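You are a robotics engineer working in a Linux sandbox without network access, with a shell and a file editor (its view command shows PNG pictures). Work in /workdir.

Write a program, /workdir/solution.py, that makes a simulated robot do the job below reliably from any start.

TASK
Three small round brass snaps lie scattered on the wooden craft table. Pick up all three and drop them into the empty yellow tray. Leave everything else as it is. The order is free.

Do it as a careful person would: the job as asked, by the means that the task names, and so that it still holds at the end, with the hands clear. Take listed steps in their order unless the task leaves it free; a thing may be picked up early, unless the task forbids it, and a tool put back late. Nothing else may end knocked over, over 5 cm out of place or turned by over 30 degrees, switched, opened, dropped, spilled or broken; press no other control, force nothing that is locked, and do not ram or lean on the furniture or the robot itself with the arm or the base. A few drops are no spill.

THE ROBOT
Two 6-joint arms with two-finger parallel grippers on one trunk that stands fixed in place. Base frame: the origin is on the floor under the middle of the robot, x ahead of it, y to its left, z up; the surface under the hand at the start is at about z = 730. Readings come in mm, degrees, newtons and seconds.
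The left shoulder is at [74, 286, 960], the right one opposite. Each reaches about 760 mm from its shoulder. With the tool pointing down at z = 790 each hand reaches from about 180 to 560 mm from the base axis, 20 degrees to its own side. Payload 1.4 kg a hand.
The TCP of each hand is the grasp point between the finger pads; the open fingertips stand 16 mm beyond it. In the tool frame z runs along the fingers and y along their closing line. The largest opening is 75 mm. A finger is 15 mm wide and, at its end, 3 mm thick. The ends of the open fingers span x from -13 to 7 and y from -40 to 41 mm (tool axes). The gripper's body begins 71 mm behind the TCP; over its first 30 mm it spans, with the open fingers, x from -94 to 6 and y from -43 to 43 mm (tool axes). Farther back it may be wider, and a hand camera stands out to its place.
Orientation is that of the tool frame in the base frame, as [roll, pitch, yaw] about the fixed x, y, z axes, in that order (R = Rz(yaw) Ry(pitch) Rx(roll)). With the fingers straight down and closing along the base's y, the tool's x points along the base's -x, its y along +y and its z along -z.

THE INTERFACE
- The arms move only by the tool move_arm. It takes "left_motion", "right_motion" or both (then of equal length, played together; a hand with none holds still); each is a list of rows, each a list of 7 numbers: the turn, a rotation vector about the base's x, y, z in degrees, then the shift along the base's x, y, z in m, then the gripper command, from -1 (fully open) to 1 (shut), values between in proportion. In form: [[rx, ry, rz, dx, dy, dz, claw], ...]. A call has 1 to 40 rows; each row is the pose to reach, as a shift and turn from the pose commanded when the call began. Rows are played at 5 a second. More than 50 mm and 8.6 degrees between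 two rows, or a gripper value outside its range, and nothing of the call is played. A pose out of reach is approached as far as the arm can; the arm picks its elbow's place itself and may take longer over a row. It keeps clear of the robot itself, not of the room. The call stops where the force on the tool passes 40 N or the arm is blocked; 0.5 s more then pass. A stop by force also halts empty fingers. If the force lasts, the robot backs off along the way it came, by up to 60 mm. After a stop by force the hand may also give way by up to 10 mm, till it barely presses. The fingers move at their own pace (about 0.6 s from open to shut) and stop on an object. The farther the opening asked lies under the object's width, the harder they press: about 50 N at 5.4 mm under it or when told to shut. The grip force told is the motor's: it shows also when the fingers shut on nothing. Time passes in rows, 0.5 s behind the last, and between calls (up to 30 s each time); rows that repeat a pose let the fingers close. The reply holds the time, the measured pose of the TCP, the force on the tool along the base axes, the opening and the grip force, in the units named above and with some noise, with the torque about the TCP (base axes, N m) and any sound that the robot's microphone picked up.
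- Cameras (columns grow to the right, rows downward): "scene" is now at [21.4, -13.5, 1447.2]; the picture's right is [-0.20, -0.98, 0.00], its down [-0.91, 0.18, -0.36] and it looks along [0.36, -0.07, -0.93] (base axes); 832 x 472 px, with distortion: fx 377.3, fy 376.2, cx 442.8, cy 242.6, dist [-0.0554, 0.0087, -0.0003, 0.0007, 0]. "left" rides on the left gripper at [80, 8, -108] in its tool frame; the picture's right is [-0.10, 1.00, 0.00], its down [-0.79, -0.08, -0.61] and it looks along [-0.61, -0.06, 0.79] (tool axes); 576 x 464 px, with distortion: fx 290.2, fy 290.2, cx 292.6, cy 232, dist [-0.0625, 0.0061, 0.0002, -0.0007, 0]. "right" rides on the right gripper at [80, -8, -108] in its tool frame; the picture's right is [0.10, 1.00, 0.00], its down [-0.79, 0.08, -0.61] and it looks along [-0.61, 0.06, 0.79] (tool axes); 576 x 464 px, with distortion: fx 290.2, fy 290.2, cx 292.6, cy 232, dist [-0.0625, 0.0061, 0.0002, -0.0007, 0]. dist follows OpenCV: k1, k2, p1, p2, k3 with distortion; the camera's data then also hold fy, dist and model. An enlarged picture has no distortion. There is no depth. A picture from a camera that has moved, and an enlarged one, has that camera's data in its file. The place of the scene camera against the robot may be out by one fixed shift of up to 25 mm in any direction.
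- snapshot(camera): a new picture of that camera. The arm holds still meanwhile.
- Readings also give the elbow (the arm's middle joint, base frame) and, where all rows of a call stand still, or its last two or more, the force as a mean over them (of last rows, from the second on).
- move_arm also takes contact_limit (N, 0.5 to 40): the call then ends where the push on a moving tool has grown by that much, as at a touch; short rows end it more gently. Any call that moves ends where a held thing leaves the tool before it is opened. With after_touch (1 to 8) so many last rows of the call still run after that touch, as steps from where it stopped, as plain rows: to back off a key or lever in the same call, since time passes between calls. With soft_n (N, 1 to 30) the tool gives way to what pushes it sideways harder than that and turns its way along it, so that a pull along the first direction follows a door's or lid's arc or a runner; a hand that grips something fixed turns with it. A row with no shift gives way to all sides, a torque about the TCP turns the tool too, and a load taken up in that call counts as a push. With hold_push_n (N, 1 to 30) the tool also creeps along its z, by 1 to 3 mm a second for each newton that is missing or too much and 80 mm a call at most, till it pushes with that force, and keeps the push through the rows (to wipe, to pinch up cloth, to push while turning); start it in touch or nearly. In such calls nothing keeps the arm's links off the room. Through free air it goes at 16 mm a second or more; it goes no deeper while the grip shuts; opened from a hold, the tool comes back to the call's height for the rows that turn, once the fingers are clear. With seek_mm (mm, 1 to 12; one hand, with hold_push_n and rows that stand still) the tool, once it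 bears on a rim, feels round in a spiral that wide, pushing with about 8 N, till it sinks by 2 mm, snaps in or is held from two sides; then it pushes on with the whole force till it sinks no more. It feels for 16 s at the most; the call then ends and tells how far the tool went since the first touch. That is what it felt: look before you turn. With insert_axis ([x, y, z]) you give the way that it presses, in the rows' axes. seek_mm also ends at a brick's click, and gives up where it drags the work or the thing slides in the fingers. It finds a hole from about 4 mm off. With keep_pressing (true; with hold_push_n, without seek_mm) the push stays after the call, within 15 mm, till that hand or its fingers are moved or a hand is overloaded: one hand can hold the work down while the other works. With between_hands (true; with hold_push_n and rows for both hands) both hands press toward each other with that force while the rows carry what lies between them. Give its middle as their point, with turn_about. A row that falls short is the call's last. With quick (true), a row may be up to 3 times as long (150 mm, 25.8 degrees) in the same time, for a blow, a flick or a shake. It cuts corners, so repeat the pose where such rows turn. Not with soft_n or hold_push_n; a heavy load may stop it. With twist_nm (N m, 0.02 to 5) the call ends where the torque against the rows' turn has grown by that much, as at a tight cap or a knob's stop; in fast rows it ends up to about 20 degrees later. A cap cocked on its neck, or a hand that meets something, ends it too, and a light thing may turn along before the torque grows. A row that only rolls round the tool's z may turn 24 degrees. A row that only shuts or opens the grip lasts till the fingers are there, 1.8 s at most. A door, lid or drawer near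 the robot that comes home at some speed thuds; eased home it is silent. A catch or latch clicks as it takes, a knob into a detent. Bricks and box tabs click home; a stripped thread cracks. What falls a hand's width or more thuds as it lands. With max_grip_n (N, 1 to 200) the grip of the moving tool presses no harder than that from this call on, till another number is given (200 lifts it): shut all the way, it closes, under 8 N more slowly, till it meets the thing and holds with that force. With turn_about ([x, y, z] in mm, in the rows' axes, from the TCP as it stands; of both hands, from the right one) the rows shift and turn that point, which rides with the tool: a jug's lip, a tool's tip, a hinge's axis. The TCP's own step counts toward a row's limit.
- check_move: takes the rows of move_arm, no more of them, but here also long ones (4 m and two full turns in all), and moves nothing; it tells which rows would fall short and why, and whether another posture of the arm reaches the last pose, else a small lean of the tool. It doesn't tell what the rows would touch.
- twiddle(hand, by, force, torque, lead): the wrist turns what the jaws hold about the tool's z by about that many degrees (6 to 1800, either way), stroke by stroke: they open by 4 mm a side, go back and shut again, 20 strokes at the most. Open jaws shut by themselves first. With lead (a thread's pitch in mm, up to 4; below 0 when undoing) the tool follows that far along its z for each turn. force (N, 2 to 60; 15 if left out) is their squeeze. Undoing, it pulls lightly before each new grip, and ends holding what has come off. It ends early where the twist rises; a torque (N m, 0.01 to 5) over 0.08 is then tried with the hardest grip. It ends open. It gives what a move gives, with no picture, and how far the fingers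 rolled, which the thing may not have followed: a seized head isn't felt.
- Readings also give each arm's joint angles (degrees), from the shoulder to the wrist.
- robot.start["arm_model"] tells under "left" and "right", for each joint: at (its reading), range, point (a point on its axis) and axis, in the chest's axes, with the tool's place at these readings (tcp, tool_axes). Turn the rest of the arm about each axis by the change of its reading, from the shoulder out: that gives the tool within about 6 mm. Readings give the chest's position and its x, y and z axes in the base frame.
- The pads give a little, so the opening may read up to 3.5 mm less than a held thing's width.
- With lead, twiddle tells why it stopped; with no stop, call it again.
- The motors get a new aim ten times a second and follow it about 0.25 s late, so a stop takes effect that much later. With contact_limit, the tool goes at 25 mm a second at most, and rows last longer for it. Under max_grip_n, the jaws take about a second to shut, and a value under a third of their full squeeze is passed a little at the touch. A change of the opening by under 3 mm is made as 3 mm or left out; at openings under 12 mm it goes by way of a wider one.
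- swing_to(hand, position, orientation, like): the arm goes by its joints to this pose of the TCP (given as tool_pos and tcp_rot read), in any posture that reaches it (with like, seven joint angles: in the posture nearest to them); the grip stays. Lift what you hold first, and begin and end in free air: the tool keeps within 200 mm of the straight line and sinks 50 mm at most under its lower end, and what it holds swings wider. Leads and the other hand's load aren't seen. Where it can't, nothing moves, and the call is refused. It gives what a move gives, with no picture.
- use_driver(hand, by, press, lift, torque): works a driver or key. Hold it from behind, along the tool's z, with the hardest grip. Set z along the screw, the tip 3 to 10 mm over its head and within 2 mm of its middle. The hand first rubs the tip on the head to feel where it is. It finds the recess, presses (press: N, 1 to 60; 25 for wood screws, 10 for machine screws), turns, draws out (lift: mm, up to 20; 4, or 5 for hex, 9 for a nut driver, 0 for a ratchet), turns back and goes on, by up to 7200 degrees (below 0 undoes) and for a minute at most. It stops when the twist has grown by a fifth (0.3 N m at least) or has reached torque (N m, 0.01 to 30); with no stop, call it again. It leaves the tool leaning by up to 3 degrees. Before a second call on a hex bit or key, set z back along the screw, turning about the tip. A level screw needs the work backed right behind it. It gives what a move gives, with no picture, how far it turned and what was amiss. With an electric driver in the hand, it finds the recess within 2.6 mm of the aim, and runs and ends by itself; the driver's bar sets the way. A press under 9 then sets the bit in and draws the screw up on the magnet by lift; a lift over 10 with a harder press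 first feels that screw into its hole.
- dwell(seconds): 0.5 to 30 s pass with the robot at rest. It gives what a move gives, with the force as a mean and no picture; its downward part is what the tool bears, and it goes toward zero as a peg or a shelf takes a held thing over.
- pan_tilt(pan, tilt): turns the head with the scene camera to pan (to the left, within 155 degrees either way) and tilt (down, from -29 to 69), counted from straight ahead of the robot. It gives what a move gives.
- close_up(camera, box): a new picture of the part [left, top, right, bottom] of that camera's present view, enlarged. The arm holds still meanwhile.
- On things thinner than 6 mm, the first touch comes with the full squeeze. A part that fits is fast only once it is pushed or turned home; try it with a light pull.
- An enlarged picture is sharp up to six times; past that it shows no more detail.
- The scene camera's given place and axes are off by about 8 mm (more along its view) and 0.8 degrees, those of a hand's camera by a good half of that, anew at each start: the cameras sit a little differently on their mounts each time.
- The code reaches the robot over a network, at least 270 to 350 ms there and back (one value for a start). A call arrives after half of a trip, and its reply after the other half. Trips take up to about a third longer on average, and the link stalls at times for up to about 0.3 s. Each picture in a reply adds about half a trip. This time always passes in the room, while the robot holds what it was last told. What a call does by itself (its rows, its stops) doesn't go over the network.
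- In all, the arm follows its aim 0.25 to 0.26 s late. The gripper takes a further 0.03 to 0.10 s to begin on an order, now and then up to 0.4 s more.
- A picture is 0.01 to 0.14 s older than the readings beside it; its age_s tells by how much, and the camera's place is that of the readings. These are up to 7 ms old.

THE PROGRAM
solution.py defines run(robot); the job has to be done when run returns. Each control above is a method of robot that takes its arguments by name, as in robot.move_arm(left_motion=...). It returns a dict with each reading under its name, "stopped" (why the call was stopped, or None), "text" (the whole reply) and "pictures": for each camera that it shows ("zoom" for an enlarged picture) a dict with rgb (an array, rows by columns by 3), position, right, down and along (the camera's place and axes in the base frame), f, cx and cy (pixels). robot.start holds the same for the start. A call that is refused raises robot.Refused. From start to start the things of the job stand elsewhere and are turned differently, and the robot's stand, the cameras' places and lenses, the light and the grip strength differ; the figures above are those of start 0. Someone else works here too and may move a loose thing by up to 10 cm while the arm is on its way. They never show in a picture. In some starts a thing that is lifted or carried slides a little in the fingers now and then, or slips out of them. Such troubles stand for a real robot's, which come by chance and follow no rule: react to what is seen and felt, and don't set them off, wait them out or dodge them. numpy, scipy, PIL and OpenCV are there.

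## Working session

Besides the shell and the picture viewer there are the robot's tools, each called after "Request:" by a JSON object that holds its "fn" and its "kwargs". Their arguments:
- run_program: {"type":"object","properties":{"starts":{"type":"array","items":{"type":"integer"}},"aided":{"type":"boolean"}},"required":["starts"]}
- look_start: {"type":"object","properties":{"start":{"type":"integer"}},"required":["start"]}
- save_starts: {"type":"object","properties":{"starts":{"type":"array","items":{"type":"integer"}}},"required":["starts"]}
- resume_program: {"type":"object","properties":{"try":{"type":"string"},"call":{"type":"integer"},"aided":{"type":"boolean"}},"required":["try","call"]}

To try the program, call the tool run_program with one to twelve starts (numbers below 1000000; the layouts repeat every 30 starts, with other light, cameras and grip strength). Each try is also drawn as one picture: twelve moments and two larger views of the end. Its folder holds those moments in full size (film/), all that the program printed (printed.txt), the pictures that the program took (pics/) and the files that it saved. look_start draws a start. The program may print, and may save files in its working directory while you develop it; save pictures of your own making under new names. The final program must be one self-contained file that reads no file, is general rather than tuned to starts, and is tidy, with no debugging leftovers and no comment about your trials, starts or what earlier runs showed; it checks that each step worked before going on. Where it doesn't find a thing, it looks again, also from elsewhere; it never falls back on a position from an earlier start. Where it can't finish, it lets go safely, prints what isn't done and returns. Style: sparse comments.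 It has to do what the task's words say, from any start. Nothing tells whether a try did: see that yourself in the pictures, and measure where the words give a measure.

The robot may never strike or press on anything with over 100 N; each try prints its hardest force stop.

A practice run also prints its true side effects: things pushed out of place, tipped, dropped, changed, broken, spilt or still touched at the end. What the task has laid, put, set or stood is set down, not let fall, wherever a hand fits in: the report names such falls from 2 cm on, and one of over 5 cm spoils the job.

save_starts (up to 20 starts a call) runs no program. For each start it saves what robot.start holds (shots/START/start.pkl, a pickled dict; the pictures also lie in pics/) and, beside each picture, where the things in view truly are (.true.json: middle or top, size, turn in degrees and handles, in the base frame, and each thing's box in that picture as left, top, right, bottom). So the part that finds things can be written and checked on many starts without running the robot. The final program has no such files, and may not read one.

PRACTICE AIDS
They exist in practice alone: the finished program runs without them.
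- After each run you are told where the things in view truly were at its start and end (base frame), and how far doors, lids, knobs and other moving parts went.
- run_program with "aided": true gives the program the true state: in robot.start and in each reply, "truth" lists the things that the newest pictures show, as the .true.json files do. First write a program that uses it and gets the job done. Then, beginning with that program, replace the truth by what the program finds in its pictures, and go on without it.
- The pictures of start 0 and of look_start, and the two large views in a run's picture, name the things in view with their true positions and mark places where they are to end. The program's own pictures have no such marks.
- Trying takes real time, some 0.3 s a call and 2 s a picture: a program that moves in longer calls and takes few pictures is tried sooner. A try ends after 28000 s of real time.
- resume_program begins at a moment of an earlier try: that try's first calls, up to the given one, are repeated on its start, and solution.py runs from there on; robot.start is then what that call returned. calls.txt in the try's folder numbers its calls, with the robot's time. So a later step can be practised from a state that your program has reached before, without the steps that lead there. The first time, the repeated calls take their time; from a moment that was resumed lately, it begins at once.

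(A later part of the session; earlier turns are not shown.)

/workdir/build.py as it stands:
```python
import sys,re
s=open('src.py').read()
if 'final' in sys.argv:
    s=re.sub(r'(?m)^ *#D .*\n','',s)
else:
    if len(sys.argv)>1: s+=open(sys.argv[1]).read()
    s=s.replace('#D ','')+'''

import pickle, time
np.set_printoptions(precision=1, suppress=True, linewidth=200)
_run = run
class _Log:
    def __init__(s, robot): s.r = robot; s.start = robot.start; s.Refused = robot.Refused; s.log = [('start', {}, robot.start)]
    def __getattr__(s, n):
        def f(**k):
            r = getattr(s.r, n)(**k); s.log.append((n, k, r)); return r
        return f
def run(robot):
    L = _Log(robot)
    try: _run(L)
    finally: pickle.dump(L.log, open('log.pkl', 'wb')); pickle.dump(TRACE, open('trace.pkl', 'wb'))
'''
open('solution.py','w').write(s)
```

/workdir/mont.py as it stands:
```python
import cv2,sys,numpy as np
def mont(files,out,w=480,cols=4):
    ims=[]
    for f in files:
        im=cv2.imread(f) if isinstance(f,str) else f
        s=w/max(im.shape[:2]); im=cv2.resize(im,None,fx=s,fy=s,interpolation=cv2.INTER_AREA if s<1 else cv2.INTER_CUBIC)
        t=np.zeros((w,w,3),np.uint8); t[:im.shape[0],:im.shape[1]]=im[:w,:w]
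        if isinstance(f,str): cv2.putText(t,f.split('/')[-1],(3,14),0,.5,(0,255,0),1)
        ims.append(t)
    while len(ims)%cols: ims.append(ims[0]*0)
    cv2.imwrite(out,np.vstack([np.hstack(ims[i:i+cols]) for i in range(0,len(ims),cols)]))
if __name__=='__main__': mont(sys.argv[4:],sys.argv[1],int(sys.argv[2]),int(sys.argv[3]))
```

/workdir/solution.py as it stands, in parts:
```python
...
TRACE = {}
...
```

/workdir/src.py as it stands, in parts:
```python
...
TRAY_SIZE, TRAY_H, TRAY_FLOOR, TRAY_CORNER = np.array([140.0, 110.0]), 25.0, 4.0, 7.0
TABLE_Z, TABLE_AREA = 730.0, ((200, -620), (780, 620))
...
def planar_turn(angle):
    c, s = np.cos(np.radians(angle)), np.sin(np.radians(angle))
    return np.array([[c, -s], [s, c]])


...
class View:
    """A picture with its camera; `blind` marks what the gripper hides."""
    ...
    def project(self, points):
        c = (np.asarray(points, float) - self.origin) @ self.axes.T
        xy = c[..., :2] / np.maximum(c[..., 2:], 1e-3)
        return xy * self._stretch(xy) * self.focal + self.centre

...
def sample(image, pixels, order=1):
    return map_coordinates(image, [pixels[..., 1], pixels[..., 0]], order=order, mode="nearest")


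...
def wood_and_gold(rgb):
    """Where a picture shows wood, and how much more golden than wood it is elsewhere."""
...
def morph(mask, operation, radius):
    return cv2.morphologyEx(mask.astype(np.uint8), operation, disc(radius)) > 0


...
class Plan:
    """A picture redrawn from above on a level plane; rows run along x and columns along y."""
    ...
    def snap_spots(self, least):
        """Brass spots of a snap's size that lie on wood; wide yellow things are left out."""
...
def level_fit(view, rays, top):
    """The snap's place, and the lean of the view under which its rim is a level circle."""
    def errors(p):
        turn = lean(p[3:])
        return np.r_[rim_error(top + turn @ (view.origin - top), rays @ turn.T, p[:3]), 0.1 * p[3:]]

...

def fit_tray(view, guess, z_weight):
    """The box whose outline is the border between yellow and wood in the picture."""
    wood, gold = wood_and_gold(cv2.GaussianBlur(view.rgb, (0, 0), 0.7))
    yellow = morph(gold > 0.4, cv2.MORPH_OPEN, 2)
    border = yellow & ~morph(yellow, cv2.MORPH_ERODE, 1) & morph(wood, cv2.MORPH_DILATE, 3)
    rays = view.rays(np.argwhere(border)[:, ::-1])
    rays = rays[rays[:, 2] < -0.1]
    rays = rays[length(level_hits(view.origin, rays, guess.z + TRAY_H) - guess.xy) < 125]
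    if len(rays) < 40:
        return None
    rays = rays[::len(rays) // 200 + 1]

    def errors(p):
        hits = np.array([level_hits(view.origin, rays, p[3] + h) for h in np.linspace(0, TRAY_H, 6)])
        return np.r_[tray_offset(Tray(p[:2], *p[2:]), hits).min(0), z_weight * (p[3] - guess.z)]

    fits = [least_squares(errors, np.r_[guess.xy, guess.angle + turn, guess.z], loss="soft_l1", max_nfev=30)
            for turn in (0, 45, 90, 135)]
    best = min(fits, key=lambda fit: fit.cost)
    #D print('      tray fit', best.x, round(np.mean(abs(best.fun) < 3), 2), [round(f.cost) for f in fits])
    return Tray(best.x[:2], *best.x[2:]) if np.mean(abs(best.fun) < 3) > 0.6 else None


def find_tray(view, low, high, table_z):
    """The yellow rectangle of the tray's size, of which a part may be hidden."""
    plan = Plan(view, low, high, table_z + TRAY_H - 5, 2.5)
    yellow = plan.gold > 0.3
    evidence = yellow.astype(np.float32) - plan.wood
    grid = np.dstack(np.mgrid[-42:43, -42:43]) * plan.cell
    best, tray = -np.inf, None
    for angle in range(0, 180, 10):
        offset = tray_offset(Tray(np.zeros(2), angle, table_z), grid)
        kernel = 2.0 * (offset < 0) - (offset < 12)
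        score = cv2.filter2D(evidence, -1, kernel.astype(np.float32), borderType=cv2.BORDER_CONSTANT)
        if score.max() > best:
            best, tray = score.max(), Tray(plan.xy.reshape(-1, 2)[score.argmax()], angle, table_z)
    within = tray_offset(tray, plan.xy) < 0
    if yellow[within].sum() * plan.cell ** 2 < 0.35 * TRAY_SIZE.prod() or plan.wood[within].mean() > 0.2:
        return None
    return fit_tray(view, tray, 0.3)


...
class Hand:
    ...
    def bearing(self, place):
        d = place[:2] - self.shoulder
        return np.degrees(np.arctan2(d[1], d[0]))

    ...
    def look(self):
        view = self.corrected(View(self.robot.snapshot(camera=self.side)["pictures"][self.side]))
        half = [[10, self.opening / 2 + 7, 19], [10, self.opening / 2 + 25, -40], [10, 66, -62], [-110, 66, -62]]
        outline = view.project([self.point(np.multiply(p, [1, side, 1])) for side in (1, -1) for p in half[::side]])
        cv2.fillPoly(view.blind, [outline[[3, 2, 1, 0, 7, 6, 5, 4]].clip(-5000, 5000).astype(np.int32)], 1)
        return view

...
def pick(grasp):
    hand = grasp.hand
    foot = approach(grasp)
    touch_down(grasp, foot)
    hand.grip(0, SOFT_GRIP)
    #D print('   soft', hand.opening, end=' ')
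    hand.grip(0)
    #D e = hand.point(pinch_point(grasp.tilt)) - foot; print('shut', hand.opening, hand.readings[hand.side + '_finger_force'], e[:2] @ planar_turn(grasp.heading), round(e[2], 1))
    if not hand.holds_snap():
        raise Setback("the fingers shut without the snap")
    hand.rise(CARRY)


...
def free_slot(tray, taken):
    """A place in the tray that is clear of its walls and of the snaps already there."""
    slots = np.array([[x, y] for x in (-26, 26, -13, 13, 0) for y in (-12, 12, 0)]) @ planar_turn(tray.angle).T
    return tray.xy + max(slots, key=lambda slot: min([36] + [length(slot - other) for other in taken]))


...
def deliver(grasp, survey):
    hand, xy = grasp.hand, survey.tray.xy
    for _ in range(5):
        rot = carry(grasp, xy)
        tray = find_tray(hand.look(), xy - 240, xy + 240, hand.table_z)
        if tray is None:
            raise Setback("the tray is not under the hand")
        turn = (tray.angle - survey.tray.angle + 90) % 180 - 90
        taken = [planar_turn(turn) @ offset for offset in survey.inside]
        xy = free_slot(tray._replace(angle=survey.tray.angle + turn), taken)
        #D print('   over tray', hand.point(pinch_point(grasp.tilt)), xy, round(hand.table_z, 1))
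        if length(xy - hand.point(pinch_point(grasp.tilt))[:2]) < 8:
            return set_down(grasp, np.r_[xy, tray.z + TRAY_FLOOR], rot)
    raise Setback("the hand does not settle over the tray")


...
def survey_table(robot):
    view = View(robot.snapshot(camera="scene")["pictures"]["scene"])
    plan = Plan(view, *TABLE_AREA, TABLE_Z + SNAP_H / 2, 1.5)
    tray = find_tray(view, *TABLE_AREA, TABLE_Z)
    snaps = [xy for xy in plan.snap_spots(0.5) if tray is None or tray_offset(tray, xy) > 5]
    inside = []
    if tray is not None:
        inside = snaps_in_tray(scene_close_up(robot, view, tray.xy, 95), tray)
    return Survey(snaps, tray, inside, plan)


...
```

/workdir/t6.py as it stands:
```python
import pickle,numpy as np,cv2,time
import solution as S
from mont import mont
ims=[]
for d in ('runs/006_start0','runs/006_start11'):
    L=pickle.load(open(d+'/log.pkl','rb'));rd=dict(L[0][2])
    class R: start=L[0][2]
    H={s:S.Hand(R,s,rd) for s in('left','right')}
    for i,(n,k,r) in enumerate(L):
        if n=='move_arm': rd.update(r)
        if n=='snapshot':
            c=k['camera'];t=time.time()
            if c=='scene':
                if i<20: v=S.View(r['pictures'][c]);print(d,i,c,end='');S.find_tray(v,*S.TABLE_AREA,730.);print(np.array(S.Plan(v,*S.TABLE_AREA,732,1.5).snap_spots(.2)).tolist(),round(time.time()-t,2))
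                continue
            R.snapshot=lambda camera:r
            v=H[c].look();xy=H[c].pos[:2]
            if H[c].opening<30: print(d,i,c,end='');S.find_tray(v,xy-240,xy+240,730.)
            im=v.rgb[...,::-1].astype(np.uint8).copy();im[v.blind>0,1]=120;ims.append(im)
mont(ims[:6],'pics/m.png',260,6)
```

View /workdir/pics/m.png

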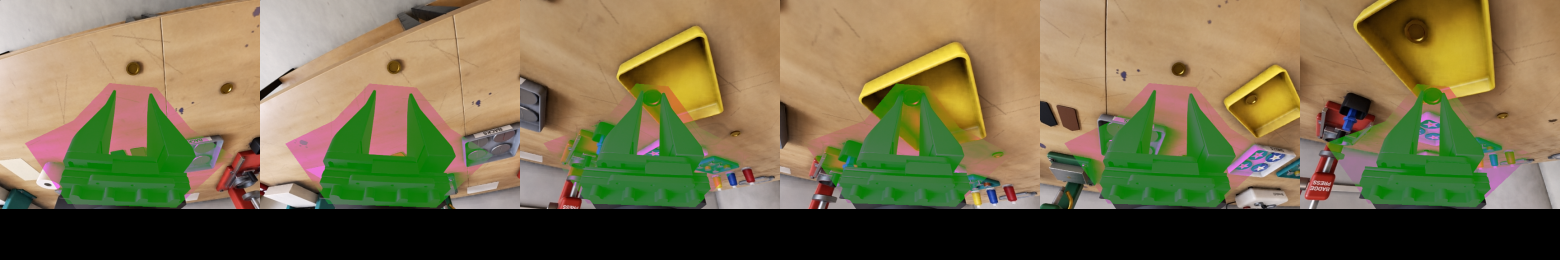

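```bash
cd /workdir && python3 - <<'EOF'
s=open('src.py').read()
a=s.index('def fit_tray'); b=s.index('    def errors(p):\n        hits = np.array([level_hits')
s=s[:a]+'''def fit_tray(view, guess, z_weight):
    """The box whose outline is the outer border between yellow and wood in the picture."""
    wood, gold = wood_and_gold(cv2.GaussianBlur(view.rgb, (0, 0), 0.7))
    labels = cv2.connectedComponents(morph(gold > 0.4, cv2.MORPH_OPEN, 2).astype(np.uint8))[1]
    spread = np.mgrid[-35:36:10, -35:36:10].reshape(2, -1).T + guess.xy
    under = sample(labels, view.project(np.c_[spread, np.full(len(spread), guess.z + TRAY_H)]), order=0)
    yellow = np.isin(labels, under[under > 0])
    if not yellow.any():
        return None
    hull = cv2.polylines(view.blind * 0, [cv2.convexHull(np.argwhere(yellow)[:, ::-1].astype(np.int32))], True, 1, 9)
    border = yellow & ~morph(yellow, cv2.MORPH_ERODE, 1) & morph(wood, cv2.MORPH_DILATE, 3) & (hull > view.blind)
    rays = view.rays(np.argwhere(border)[:, ::-1])
    rays = rays[rays[:, 2] < -0.1]
    if len(rays) < 40:
        return None
    rays = rays[::len(rays) // 200 + 1]

'''+s[b:]
s=s.replace("def find_tray(view, low, high, table_z):","def find_tray(view, low, high, table_z, z_weight):").replace("return fit_tray(view, tray, 0.3)","return fit_tray(view, tray, z_weight)")
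s=s.replace("xy + 240, hand.table_z)","xy + 240, hand.table_z, 0.3)").replace("*TABLE_AREA, TABLE_Z)","*TABLE_AREA, TABLE_Z, 30.0)")
s=s.replace("half = [[10, self.opening / 2 + 7, 19], [10, self.opening / 2 + 25, -40], [10, 66, -62], [-110, 66, -62]]","half = [[9, self.opening / 2 + 6, 18], [9, self.opening / 2 + 22, -35], [9, 46, -62], [-110, 46, -62]]")
open('src.py','w').write(s)
t=open('t6.py').read().replace("730.);print","730.,30);print").replace("xy+240,730.)","xy+240,730.,.3)").replace("snap_spots(.2)","snap_spots(.4)")
open('t6.py','w').write(t)
EOF
python3 build.py && python3 t6.py; cat > t3.py <<'EOF'
import pickle,json,numpy as np,sys,io,contextlib
import solution as S
for s in range(40):
    st=pickle.load(open(f'shots/{s}/start.pkl','rb'));tr=json.load(open(f'shots/{s}/pics/000_scene.true.json'))['things']
    v=S.View(st['pictures']['scene']);p=S.Plan(v,*S.TABLE_AREA,732,1.5)
    with contextlib.redirect_stdout(io.StringIO()): t=S.find_tray(v,*S.TABLE_AREA,730.,30)
    T=[x for x in tr if x['name']=='badge tray'][0];sn=[np.array(x['centre'][:2]) for x in tr if x['name']=='brass snap']
    lv={}
    for th in (.3,.4,.5,.6,.7,.8,.9):
        for xy in p.snap_spots(th): lv[tuple(xy)]=th
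    good=[v_ for k,v_ in lv.items() if min(np.linalg.norm(x-k) for x in sn)<40];bad=[(int(k[0]),int(k[1]),v_) for k,v_ in lv.items() if min(np.linalg.norm(x-k) for x in sn)>=40]
    print(s,None if t is None else (t.xy-T['centre'][:2]).round(), '' if t is None else round((t.angle-T['yaw']+90)%180-90),good,bad[:5],len(bad))
EOF
python3 t3.py
```

```text
runs/006_start0 4 scene      tray fit [464.4 -13.1 242.8 730. ] 0.68 [274, 274, 1827, 274]
[[492.5, 202.0], [362.0, -372.5], [440.0, -198.5], [776.0, 544.0]] 0.48
runs/006_start0 15 scene      tray fit [464.3 -12.9  62.8 730. ] 0.68 [275, 275, 1828, 275]
[[492.5, 202.0], [333.5, -425.0], [440.0, -198.5], [776.0, 544.0]] 0.42
runs/006_start0 34 right      tray fit [467.9   6.1  67.2 729.6] 1.0 [17, 1367, 350, 350]
runs/006_start0 36 right      tray fit [466.2   7.2  67.  728.8] 1.0 [16, 16, 316, 33]
runs/006_start0 63 right      tray fit [468.   11.4 246.1 731.9] 1.0 [21, 1082, 1382, 21]
runs/006_start0 65 right      tray fit [468.5  12.8 245.  733.7] 0.99 [552, 552, 12, 12]
runs/006_start0 67 right      tray fit [477.2  15.2 244.  732.7] 1.0 [435, 435, 23, 23]
runs/006_start11 4 scene      tray fit [502.2 -53.5  35.2 730. ] 0.81 [192, 192, 1652, 192]
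[[546.5, 268.0], [644.0, -177.5], [599.0, -258.5]] 0.37
runs/006_start11 46 right      tray fit [498.4 -55.   34.8 734. ] 0.94 [170, 1369, 1360, 170]
runs/006_start11 48 right      tray fit [496.2 -53.5 214.6 733. ] 0.98 [59, 675, 675, 59]
runs/006_start11 50 right      tray fit [493.1 -54.2  34.8 730.8] 0.99 [42, 257, 257, 42]
runs/006_start11 72 right      tray fit [509.2 -40.  215.4 734.4] 0.93 [950, 950, 130, 130]
runs/006_start11 74 right      tray fit [371.5 -70.1 122.  800.3] 0.98 [128, 50, 50, 50]
runs/006_start11 76 right      tray fit [502.5 -40.1  33.9 732.8] 0.94 [129, 129, 763, 763]
runs/006_start11 78 right      tray fit [506.5 -41.9  33.9 732.1] 0.88 [173, 173, 908, 908]
runs/006_start11 80 right      tray fit [508.5 -41.1 217.9 733.9] 0.61 [1136, 404, 404, 397]
0 None  [0.9, 0.9] [(444, 52, 0.5), (435, 32, 0.4), (533, -26, 0.3)] 3
1 [-24.  22.] -1 [0.9, 0.9] [(297, 14, 0.3)] 1
2 [-2. 10.] 0 [0.9, 0.9] [(236, -74, 0.3)] 1
3 None  [0.9, 0.9, 0.8] [(209, -105, 0.3)] 1
4 [ 0. 10.] -1 [0.9, 0.9] [(233, -114, 0.3), (251, -59, 0.3)] 2
5 None  [0.9] [(240, -101, 0.3)] 1
6 [-3. 12.] 0 [0.9, 0.9, 0.4] [] 0
7 None  [0.9, 0.9, 0.9] [(459, -56, 0.6), (219, -26, 0.3), (261, 305, 0.3)] 3
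8 None  [0.9, 0.8, 0.7] [(218, -57, 0.3)] 1
9 [13.  7.] -1 [0.9, 0.9, 0.8] [] 0
10 None  [0.9, 0.9, 0.9] [(386, -206, 0.4), (210, -102, 0.3)] 2
11 [14. 14.] -3 [0.8, 0.8] [(387, -6, 0.3)] 1
12 None  [0.9, 0.8] [] 0
13 None  [0.9, 0.9] [(555, 34, 0.7)] 1
14 None  [0.9, 0.9, 0.9] [] 0
15 None  [0.9, 0.8, 0.8] [] 0
16 [2. 2.] -1 [0.9, 0.9, 0.9] [] 0
17 [20. 15.] 1 [0.9, 0.9, 0.9] [] 0
18 None  [0.9, 0.3] [(246, -81, 0.3)] 1
19 [ 3. 15.] 0 [0.9, 0.9, 0.9] [] 0
20 [-8. -3.] -2 [0.9, 0.9, 0.8] [(240, -77, 0.3), (306, 317, 0.3)] 2
21 None  [0.9, 0.8, 0.7] [] 0
22 [-2. 10.] 2 [0.9, 0.9] [] 0
23 [2. 2.] 0 [0.9, 0.9, 0.9] [] 0
24 None  [0.9, 0.9, 0.8] [] 0
25 [  8. -12.] -1 [0.9, 0.9, 0.9] [(221, -74, 0.3), (221, -48, 0.3)] 2
26 [-19.  19.] 0 [0.9, 0.9, 0.9] [(225, -93, 0.3)] 1
27 [-1. -4.] 2 [0.9, 0.9, 0.9] [] 0
28 [-2. 15.] 1 [0.9, 0.9] [] 0
29 None  [0.9, 0.9, 0.8] [(266, -66, 0.3)] 1
30 [-20.   9.] -1 [0.9, 0.9, 0.9] [] 0
31 [-11.  22.] -2 [0.9, 0.8] [] 0
32 [1. 4.] 0 [0.9, 0.9, 0.9] [] 0
33 None  [0.9, 0.9, 0.7] [(776, 560, 0.6), (389, -167, 0.5), (231, -98, 0.3)] 3
34 [-7. 22.] 1 [0.9, 0.7] [(557, 34, 0.7), (399, 11, 0.7), (552, 13, 0.5), (419, 4, 0.3), (242, -120, 0.3)] 5
35 None  [0.9, 0.9, 0.9] [] 0
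36 [-11.  11.] 0 [0.9, 0.9, 0.9] [(209, -107, 0.3)] 1
37 None  [0.9, 0.9, 0.9] [(623, 26, 0.4)] 1
38 None  [0.9, 0.9, 0.8] [(215, -48, 0.3)] 1
39 [18. -6.] 0 [0.9, 0.9, 0.7] [(252, -110, 0.3)] 1
```

```bash
cd /workdir && python3 - <<'EOF'
s=open('src.py').read()
s=s.replace('''    fits = [least_squares(errors, np.r_[guess.xy, guess.angle + turn, guess.z], loss="soft_l1", max_nfev=30)
            for turn in (0, 45, 90, 135)]
''','''    start, play = np.r_[guess.xy, guess.angle, guess.z], np.array([70, 70, 360, 12])
    fits = [least_squares(errors, start + [0, 0, turn, 0], bounds=(start - play, start + play), loss="soft_l1",
                          max_nfev=30) for turn in (0, 45, 90, 135)]
''').replace("np.mean(abs(best.fun) < 3) > 0.6","np.mean(abs(best.fun) < 6) > 0.7")
s=s.replace("    rays = rays[rays[:, 2] < -0.1]\n","    #D TRACE['border'] = border, yellow, wood\n    rays = rays[rays[:, 2] < -0.1]\n")
open('src.py','w').write(s)
t=open('t6.py').read().replace("im[v.blind>0,1]=120;ims.append(im)","b,y,w=S.TRACE['border'];im[w,0]=200;im[S.morph(b,cv2.MORPH_DILATE,2)]=(0,0,255);ims+=[im] if i in(72,74,80,46) and '11' in d else []").replace("260,6","380,4")
open('t6.py','w').write(t)
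EOF
python3 build.py && python3 t6.py | tail -8
```

```text
runs/006_start0 4 scene      tray fit [464.4 -13.1  62.8 730. ] 0.68 [274, 274, 1827, 274]
[[492.5, 202.0], [362.0, -372.5], [440.0, -198.5], [776.0, 544.0]] 0.53Traceback (most recent call last):
  File "/workdir/t6.py", line 19, in <module>
    im=v.rgb[...,::-1].astype(np.uint8).copy();b,y,w=S.TRACE['border'];im[w,0]=200;im[S.morph(b,cv2.MORPH_DILATE,2)]=(0,0,255);ims+=[im] if i in(72,74,80,46) and '11' in d else []
                                                                       ~~^^^^^
IndexError: boolean index did not match indexed array along axis 0; size of axis is 464 but size of corresponding boolean axis is 472
```

View /workdir/pics/m.png

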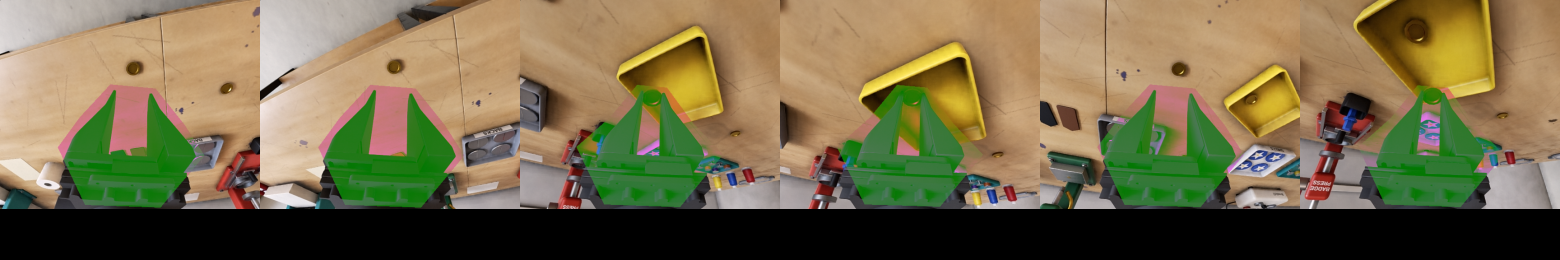

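```bash
cd /workdir && sed -i "s/^            im=v.rgb/            if not (i in(72,74,80,46) and '11' in d): continue\n            im=v.rgb/" t6.py && python3 t6.py | tail -8
```

```text
runs/006_start11 46 right      tray fit [498.4 -55.   34.8 734. ] 0.94 [170, 1367, 1364, 170]
runs/006_start11 48 right      tray fit [496.2 -53.5 214.6 733. ] 0.98 [59, 854, 854, 59]
runs/006_start11 50 right      tray fit [493.1 -54.2 214.8 730.8] 0.99 [42, 476, 476, 42]
runs/006_start11 72 right      tray fit [509.2 -40.  215.4 734.4] 0.93 [950, 950, 130, 130]
runs/006_start11 74 right      tray fit [494.6 -45.4 211.7 738.2] 0.99 [128, 89, 89, 37]
runs/006_start11 76 right      tray fit [502.5 -40.1  33.9 732.8] 0.94 [129, 129, 763, 763]
runs/006_start11 78 right      tray fit [506.5 -41.9  33.9 732.1] 0.88 [173, 173, 908, 908]
runs/006_start11 80 right      tray fit [508.5 -41.  217.9 733.9] 0.61 [1136, 397, 404, 404]
```

View /workdir/pics/m.png

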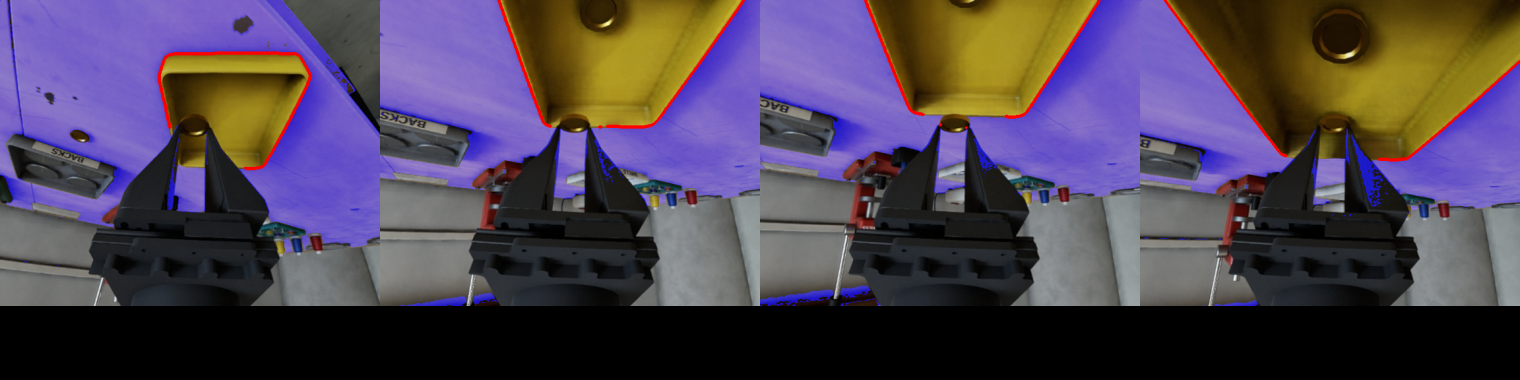

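```bash
cd /workdir && python3 - <<'EOF'
s=open('src.py').read()
s=s.replace("    #D TRACE['border'] = border, yellow, wood\n","")
s=s.replace('''    hand, xy = grasp.hand, survey.tray.xy
''','''    hand = grasp.hand
    xy = survey.tray.xy - 25 * planar_turn(hand.bearing(survey.tray.xy))[:, 0]
''')
s=s.replace("xy = free_slot(tray._replace(angle=survey.tray.angle + turn), taken)","xy = free_slot(tray._replace(angle=survey.tray.angle + turn), taken)\n        #D xy = tray.xy + planar_turn(survey.tray.angle % 180 + turn) @ [[-26, -12], [26, -12], [0, 12]][3 - len(survey.snaps)]")
open('src.py','w').write(s)
EOF
python3 build.py
cat > res.py <<'EOF'
import sys,re,glob
for d in sorted(glob.glob(f'runs/{sys.argv[1]}_*')):
    t=open(d+'/printed.txt').read()
    if len(sys.argv)>2 and sys.argv[2] not in d: continue
    print('==',d)
    for l in t.splitlines():
        if len(sys.argv)>2 or not re.match(r' +(sight|tray fit|over tray)',l): print(l[:170])
EOF
```

```text
(no output)
```

Request:
{"fn": "run_program", "kwargs": {"starts": [0,11,5,21]}}

```text
start 0: the program ran to its end; ended at 193 s after 115 calls; force stops 0; side effects: none; picture: runs/008_start0/film.png
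truly, at the start (base frame, mm): brass snap middle [492.0, 209.0, 732.0], turned 62.0 degrees; badge tray middle [466.0, -8.0, 742.0], turned 64.0 degrees; brass snap middle [443.0, -193.0, 732.0], turned -138.0 degrees; brass snap middle [367.0, -366.0, 732.0], turned -154.0 degrees; pin back middle [626.0, -284.0, 736.0], turned 0.0 degrees; pin back middle [625.0, -215.0, 736.0], turned 0.0 degrees; leather tag middle [631.0, -400.0, 731.0], turned 0.0 degrees; pin back tray middle [660.0, -250.0, 740.0], turned -90.0 degrees; leather tag middle [631.0, -455.0, 731.0], turned 4.0 degrees; pin back middle [695.0, -286.0, 736.0], turned 0.0 degrees; leather tag middle [631.0, -510.0, 731.0], turned 8.0 degrees; pin back middle [696.0, -216.0, 736.0], turned 0.0 degrees; plotter pen middle [650.0, -50.0, 763.0], turned 0.0 degrees; pen cup middle [650.0, -50.0, 745.0], turned 0.0 degrees
truly, at the end (base frame, mm): brass snap middle [457.0, -2.0, 736.0], turned 17.0 degrees; badge tray middle [466.0, -8.0, 742.0], turned 64.0 degrees; brass snap middle [484.0, 9.0, 736.0], turned -125.0 degrees; brass snap middle [464.0, -32.0, 736.0], turned -97.0 degrees; thread cone middle [630.0, 550.0, 762.0], turned 0.0 degrees; leather tag middle [631.0, -455.0, 731.0], turned 4.0 degrees; leather tag middle [631.0, -510.0, 731.0], turned 8.0 degrees; leather tag middle [631.0, -400.0, 731.0], turned 0.0 degrees; full bobbin middle [645.0, 418.0, 740.0], turned 0.0 degrees; empty bobbin middle [645.0, 370.0, 740.0], turned 0.0 degrees; pin back middle [626.0, -284.0, 736.0], turned 0.0 degrees; label roll middle [640.0, -680.0, 758.0], turned 0.0 degrees; empty bobbin middle [646.0, 323.0, 740.0], turned 0.0 degrees; embroidery hoop middle [450.0, 850.0, 736.0], turned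 0.0 degrees; bobbin tray middle [670.0, 370.0, 737.0], turned -90.0 degrees; thread cone middle [705.0, 550.0, 762.0], turned 0.0 degrees
 7
   sight 20 [ 445.2 -189.6  732.2] 0.99 [ 445.2 -189.6  732.1] slant [0.5 2.2] shift [array([ 2.9, -1. , -0.9])] 8
   touch [-0.5  0.9  1.3] [-4.1, -0.7, 3.2]
   soft 21.6 shut 21.3 23.5 [-0.2 -1.4] 1.3
      tray fit [463.4   5.3 247.  727.8] 1.0 [12, 12, 609, 12]
   over tray [444.4 -27.2 771.9] [484.6  24.5] 728.1
      tray fit [466.3   3.6 246.8 732.7] 1.0 [1082, 10, 10, 10]
   over tray [486.4  22.4 769.4] [487.6  22.8] 728.1
   down [-1.7 -2.2  4.6] 21.3
      tray fit [464.5 -13.2  62.9 730. ] 0.66 [281, 281, 1811, 281]
survey [[492.5, 202.0]] 0
grasp left [492.5 202. ] 0 5 -> [488.5 221. ] 0 5
   sight 65 [491.8 219.3 729.8] 0.89 [492.5 218.4 729.9] slant [-0.5 -0.5] shift [] 0
   sight 40 [489.4 213.1 728.6] 0.86 [490.3 213.2 728.2] slant [ 0.2 -1.6] shift [array([ 4.7, -3.4,  1.7])] 1
   sight 20 [490.3 212.4 730.5] 0.83 [491.3 211.9 728.8] slant [-0.6  0.2] shift [array([ 4.6, -3.1,  1.4])] 2
   touch [-0.6  1.7  3.6] [-8.1, 2.1, 5.5]
Trying again: the fingers met something above the table
      tray fit [464.4 -12.9  62.8 730. ] 0.67 [274, 274, 1823, 274]
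survey [[492.5, 202.0]] 0
grasp left [492.5 202. ] -20 5 -> [486.5 217. ] -20 5
   sight 65 [487.9 216.9 728.9] 0.94 [487.5 216.8 728.1] slant [-0.3 -0.1] shift [array([ 4.2, -3.6,  1.7])] 3
   sight 40 [489.1 215.8 729.1] 0.88 [489.5 215.7 728.2] slant [0.1 0.4] shift [array([ 4.3, -3.1,  1.3])] 4
   sight 20 [490.2 214.6 729.3] 0.88 [490.7 214.2 728.2] slant [0.2 0.8] shift [array([ 4.5, -3.6,  1.5])] 5
   touch [0.4 0.6 3.5] [3.9, -1.0, 5.7]
Trying again: the fingers met something above the table
      tray fit [464.4 -13.1 242.7 730. ] 0.67 [268, 268, 1803, 268]
survey [[492.5, 202.0]] 0
grasp left [492.5 202. ] 20 5 -> [484.5 218. ] 20 5
   sight 65 [487.8 217.5 725.5] 0.89 [492.  214.6 727.8] slant [-1.2 -3.5] shift [array([ 4.6, -3.3,  1.4])] 6
   sight 40 [493.6 212.1 729.1] 0.96 [493.4 211.3 731.1] slant [-2.2 -5.9] shift [array([ 4.6, -3.3,  1.7])] 7
   sight 20 [494.6 211.2 730.7] 0.97 [494.2 210.9 731.5] slant [-2.6 -5.8] shift [array([ 4.3, -3.1,  1.3])] 8
   touch [0.8 0.3 1.7] [-3.5, 1.2, 3.1]
   soft 22.9 shut 22.6 24.0 [0.7 1.4] 1.6
      tray fit [473.2   0.3  64.  722.1] 1.0 [40, 40, 758, 1114]
   over tray [448.   -0.4 781.3] [462.4   5.5] 727.5
      tray fit [474.2   1.1  64.  723.2] 1.0 [39, 39, 648, 1271]
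   over tray [463.5   5.1 772.8] [463.4   6.4] 727.5
   down [ 0.3 -0.6  6.8] 22.6
      tray fit [464.4 -13.   62.9 730. ] 0.68 [271, 271, 1833, 271]
survey [] 0

start 11: the program ran to its end; ended at 152 s after 89 calls; force stops 0; side effects: none; picture: runs/008_start11/film.png
truly, at the start (base frame, mm): brass snap middle [529.0, 256.0, 732.0], turned -87.0 degrees; badge tray middle [490.0, -69.0, 742.0], turned 38.0 degrees; brass snap middle [632.0, -193.0, 732.0], turned -91.0 degrees; brass snap middle [588.0, -275.0, 732.0], turned 170.0 degrees
truly, at the end (base frame, mm): brass snap middle [479.0, -93.0, 736.0], turned -124.0 degrees; badge tray middle [490.0, -69.0, 742.0], turned 38.0 degrees; brass snap middle [519.0, -62.0, 736.0], turned -79.0 degrees; brass snap middle [486.0, -59.0, 736.0], turned -142.0 degrees
truly, parts that move: eyelet press ram slides from 0 (shut) to 31 (open) mm: -0 at the start, -0 to -0 on the way, -0 at the end; badge press ram slides from 0 (shut) to 36 (open) mm: -0 at the start, -0 to -0 on the way, -0 at the end; badge press die table slides from 0 (shut) to 100 (open) mm: 0 at the start, 0 to 0 on the way, 0 at the end
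 1.0 [69, 69, 1188, 69]
   over tray [483.1 -40.8 772. ] [ 480.  -103.1] 728.2
      tray fit [491.  -76.9 217.5 731.2] 1.0 [642, 642, 20, 20]
   over tray [ 479.8 -102.   771.8] [ 477.7 -102.2] 728.2
   down [ 2.1 -1.4  9.2] 22.4
      tray fit [502.3 -53.5  35.7 730. ] 0.78 [191, 191, 1481, 191]
survey [[599.0, -258.5], [644.0, -177.5]] 0
grasp right [ 599.  -258.5] 0 20 -> [ 601.  -271.5] 0 20
   sight 65 [ 598.7 -274.   736.5] 0.99 [ 596.1 -273.7  732.3] slant [0.2 3.9] shift [] 0
   sight 40 [ 593.1 -274.4  736.5] 1.0 [ 593.8 -274.3  735. ] slant [0.1 5.4] shift [] 0
   sight 20 [ 591.1 -274.2  741.2] 0.99    touch [0.5 0.5 5.7] [-6.1, 0.3, 4.8]
Trying again: the fingers met something above the table
      tray fit [502.1 -53.3  35.6 730. ] 0.82 [182, 182, 1454, 182]
survey [[599.0, -258.5], [644.0, -177.5]] 0
grasp right [ 644.  -177.5] 0 30 -> [ 644.  -179.5] 0 30
   sight 65 [ 635.1 -186.7  746. ] 1.0 [ 635.  -187.8  745.3] slant [-0.7  5.5] shift [array([-1.2,  0. , -6.7])] 1
   sight 40 [ 635.2 -188.9  746.7] 0.97 [ 634.9 -189.   747. ] slant [-0.7  5.4] shift [array([-1.2,  0. , -6.7])] 1
   sight 20 [ 634.6 -188.7  745.2] 0.93 [ 633.9 -188.9  745.7] slant [-0.6  5.2] shift [array([-1.2,  0. , -6.7])] 1
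   touch [0.1 0.4 0.1] [7.6, 2.4, 3.5]
   soft 21.8 shut 21.1 20.0 [ 0.3 -0.2] -0.3
      tray fit [490.7 -55.3  34.  741.9] 0.99 [21, 21, 914, 916]
   over tray [480.7 -64.9 783.1] [519.  -50.8] 741.7
      tray fit [488.2 -56.8  33.8 741.2] 1.0 [7, 7, 975, 975]
   over tray [517.4 -49.6 785.8] [516.4 -52.3] 741.7
   down [0.5 0.8 6.9] 21.1
      tray fit [502.  -53.2  35.8 730. ] 0.83 [168, 168, 1550, 168]
survey [[599.0, -258.5]] 0
grasp right [ 599.  -258.5] -20 15 -> [ 591.  -273.5] -20 15
   sight 65 [ 594.4 -277.4  740.5] 0.96 [ 594.4 -274.5  739.9] slant [1.4 5.4] shift [array([-1.3,  0. , -5.9])] 2
   sight 40 [ 594.  -271.3  738.8] 0.98 [ 593.9 -271.5  738.8] slant [1.  5.6] shift [array([-1.3,  0. , -5.9])] 2
   sight 20 [ 593.6 -271.2  738.8] 0.98 [ 593.4 -271.3  739.1] slant [0.7 5.4] shift [array([-1.3,  0. , -5.9])] 2
   touch [ 0.  -1.6  0.5] [-7.2, -1.4, 3.5]
   soft 23.1 shut 22.8 20.8 [0.2 0.4] 0.5
      tray fit [490.9 -54.1 213.9 736.6] 1.0 [6, 814, 829, 6]
   over tray [481.7 -65.2 775.7] [484.2 -44.1] 735.1
      tray fit [489.9 -54.  214.  732.4] 1.0 [6, 42, 42, 6]
   over tray [486.4 -43.5 776.6] [483.1 -44.1] 735.1
   down [1.5 0.5 7.1] 22.8
      tray fit [502.7 -54.1  35.8 730. ] 0.82 [189, 189, 1721, 189]
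survey [] 0

start 5: the program crashed; ended at 7 s after 4 calls; force stops 0; side effects: none; picture: runs/008_start5/film.png
truly, at the start (base frame, mm): brass snap middle [487.0, 84.0, 732.0], turned 84.0 degrees; badge tray middle [540.0, -51.0, 742.0], turned -91.0 degrees; brass snap middle [565.0, -198.0, 732.0], turned -177.0 degrees; brass snap middle [591.0, -228.0, 732.0], turned 79.0 degrees
truly, at the end (base frame, mm): brass snap middle [487.0, 84.0, 732.0], turned 84.0 degrees; badge tray middle [540.0, -51.0, 742.0], turned -91.0 degrees; brass snap middle [565.0, -198.0, 732.0], turned -177.0 degrees; brass snap middle [591.0, -228.0, 732.0], turned 79.0 degrees; leather tag middle [681.0, -460.0, 731.0], turned 8.0 degrees; leather tag middle [681.0, -405.0, 731.0], turned 4.0 degrees; thread cone middle [680.0, 600.0, 762.0], turned 0.0 degrees; full bobbin middle [695.0, 468.0, 740.0], turned 0.0 degrees; leather tag middle [681.0, -350.0, 731.0], turned 0.0 degrees; empty bobbin middle [695.0, 420.0, 740.0], turned 0.0 degrees; label roll middle [690.0, -630.0, 758.0], turned 0.0 degrees; empty bobbin middle [696.0, 373.0, 740.0], turned 0.0 degrees
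      tray fit [536.  -45.3 269.3 730. ] 0.46 [828, 828, 828, 828]
survey [[582.5, -225.5], [482.0, 86.5], [557.0, -195.5]] 0
Traceback (most recent call last):
  File "solution.py", line 758, in run
    try: _run(L)
         ~~~~^^^
  File "solution.py", line 730, in run
    grasp = first_choice(hands, survey, failures)
  File "solution.py", line 559, in first_choice
    detour = {hand: 40 * (hand.tilt_for(survey.tray.xy, TILTS[-1]) is None) for hand in hands}
                                        ^^^^^^^^^^^^^^
AttributeError: 'NoneType' object has no attribute 'xy'

start 21: the program crashed; ended at 7 s after 4 calls; force stops 0; side effects: none; picture: runs/008_start21/film.png
truly, at the start (base frame, mm): brass snap middle [578.0, 190.0, 732.0], turned 138.0 degrees; badge tray middle [516.0, -56.0, 742.0], turned -105.0 degrees; brass snap middle [605.0, -134.0, 732.0], turned -14.0 degrees; brass snap middle [498.0, -183.0, 732.0], turned -132.0 degrees; pin back middle [726.0, -184.0, 736.0], turned 0.0 degrees; leather tag middle [731.0, -300.0, 731.0], turned 0.0 degrees; leather tag middle [731.0, -355.0, 731.0], turned 4.0 degrees; pin back middle [725.0, -115.0, 736.0], turned 0.0 degrees; pin back tray middle [760.0, -150.0, 740.0], turned -90.0 degrees
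truly, at the end (base frame, mm): brass snap middle [578.0, 190.0, 732.0], turned 138.0 degrees; badge tray middle [516.0, -56.0, 742.0], turned -105.0 degrees; brass snap middle [605.0, -134.0, 732.0], turned -14.0 degrees; brass snap middle [498.0, -183.0, 732.0], turned -132.0 degrees
      tray fit [508.4 -45.8  75.9 730. ] 0.42 [787, 787, 787, 787]
survey [[485.0, -171.5], [566.0, 194.5], [590.0, -123.5]] 0
Traceback (most recent call last):
  File "solution.py", line 758, in run
    try: _run(L)
         ~~~~^^^
  File "solution.py", line 730, in run
    grasp = first_choice(hands, survey, failures)
  File "solution.py", line 559, in first_choice
    detour = {hand: 40 * (hand.tilt_for(survey.tray.xy, TILTS[-1]) is None) for hand in hands}
                                        ^^^^^^^^^^^^^^
AttributeError: 'NoneType' object has no attribute 'xy'
```

```bash
cd /workdir && ls runs/008_start0/pics/*zoom.png | tr '\n' ' ' | sed 's#runs/008_start0/pics/##g'; echo; ls runs/008_start11/pics/*zoom.png | tr '\n' ' ' | sed 's#runs/008_start11/pics/##g'; python3 mont.py pics/m.png 780 2 runs/008_start{5,21}/pics/005_scene.png; python3 -c "
import cv2
i=cv2.imread('pics/m.png');cv2.imwrite('pics/m.png',i[:445])"
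```

```text
006_zoom.png 011_zoom.png 013_zoom.png 019_zoom.png 024_zoom.png 026_zoom.png 028_zoom.png 048_zoom.png 053_zoom.png 055_zoom.png 057_zoom.png 077_zoom.png 082_zoom.png 084_zoom.png 086_zoom.png 095_zoom.png 100_zoom.png 102_zoom.png 104_zoom.png 113_zoom.png 117_zoom.png 120_zoom.png 122_zoom.png 140_zoom.png 
006_zoom.png 011_zoom.png 013_zoom.png 015_zoom.png 035_zoom.png 040_zoom.png 042_zoom.png 044_zoom.png 054_zoom.png 059_zoom.png 061_zoom.png 063_zoom.png 083_zoom.png 088_zoom.png 090_zoom.png 092_zoom.png 111_zoom.png 
```

View /workdir/pics/m.png

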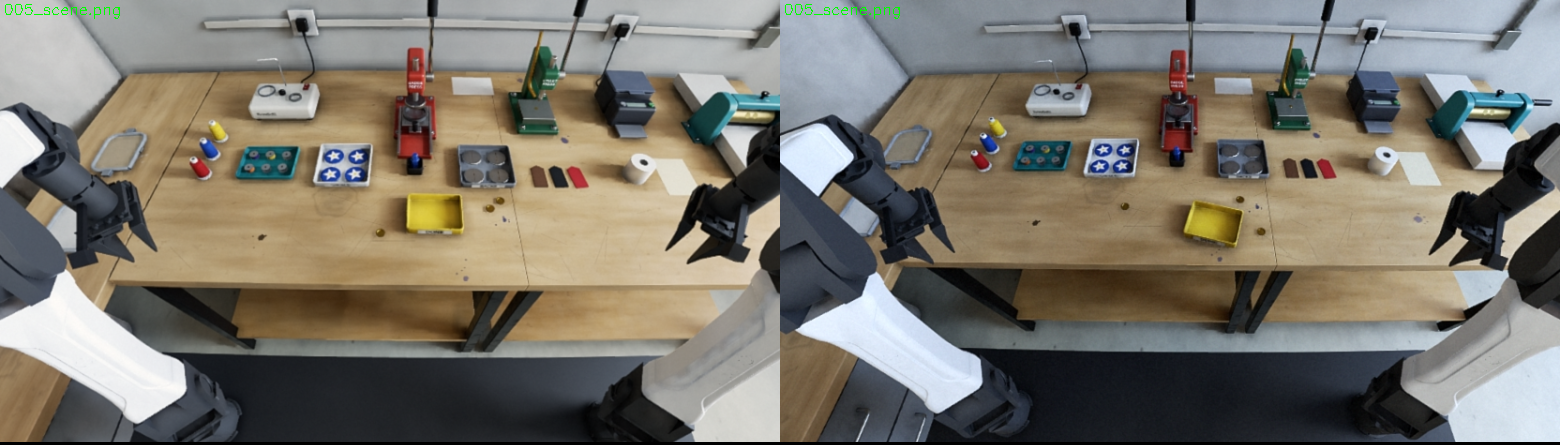

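```bash
cd /workdir && python3 - <<'EOF'
import pickle,numpy as np,cv2
import solution as S
from mont import mont
ims=[]
for s in (5,21):
    L=pickle.load(open(f'runs/008_start{s}/log.pkl','rb'));v=S.View(L[-1][2]['pictures']['scene'])
    wood,gold=S.wood_and_gold(cv2.GaussianBlur(v.rgb,(0,0),.7))
    im=v.rgb[...,::-1].astype(np.uint8).copy();ims.append(im[190:280,420:510].copy())
    im[wood,0]=255;im[gold>.4]=(0,0,255);ims.append(im[190:280,420:510])
ims+=[f'runs/008_start0/pics/{i:03d}_zoom.png' for i in (82,86,104,122)]+[f'runs/008_start11/pics/{i:03d}_zoom.png' for i in (40,44,59,63)]
mont(ims,'pics/m.png',360,4)
EOF
```

```text
(no output)
```

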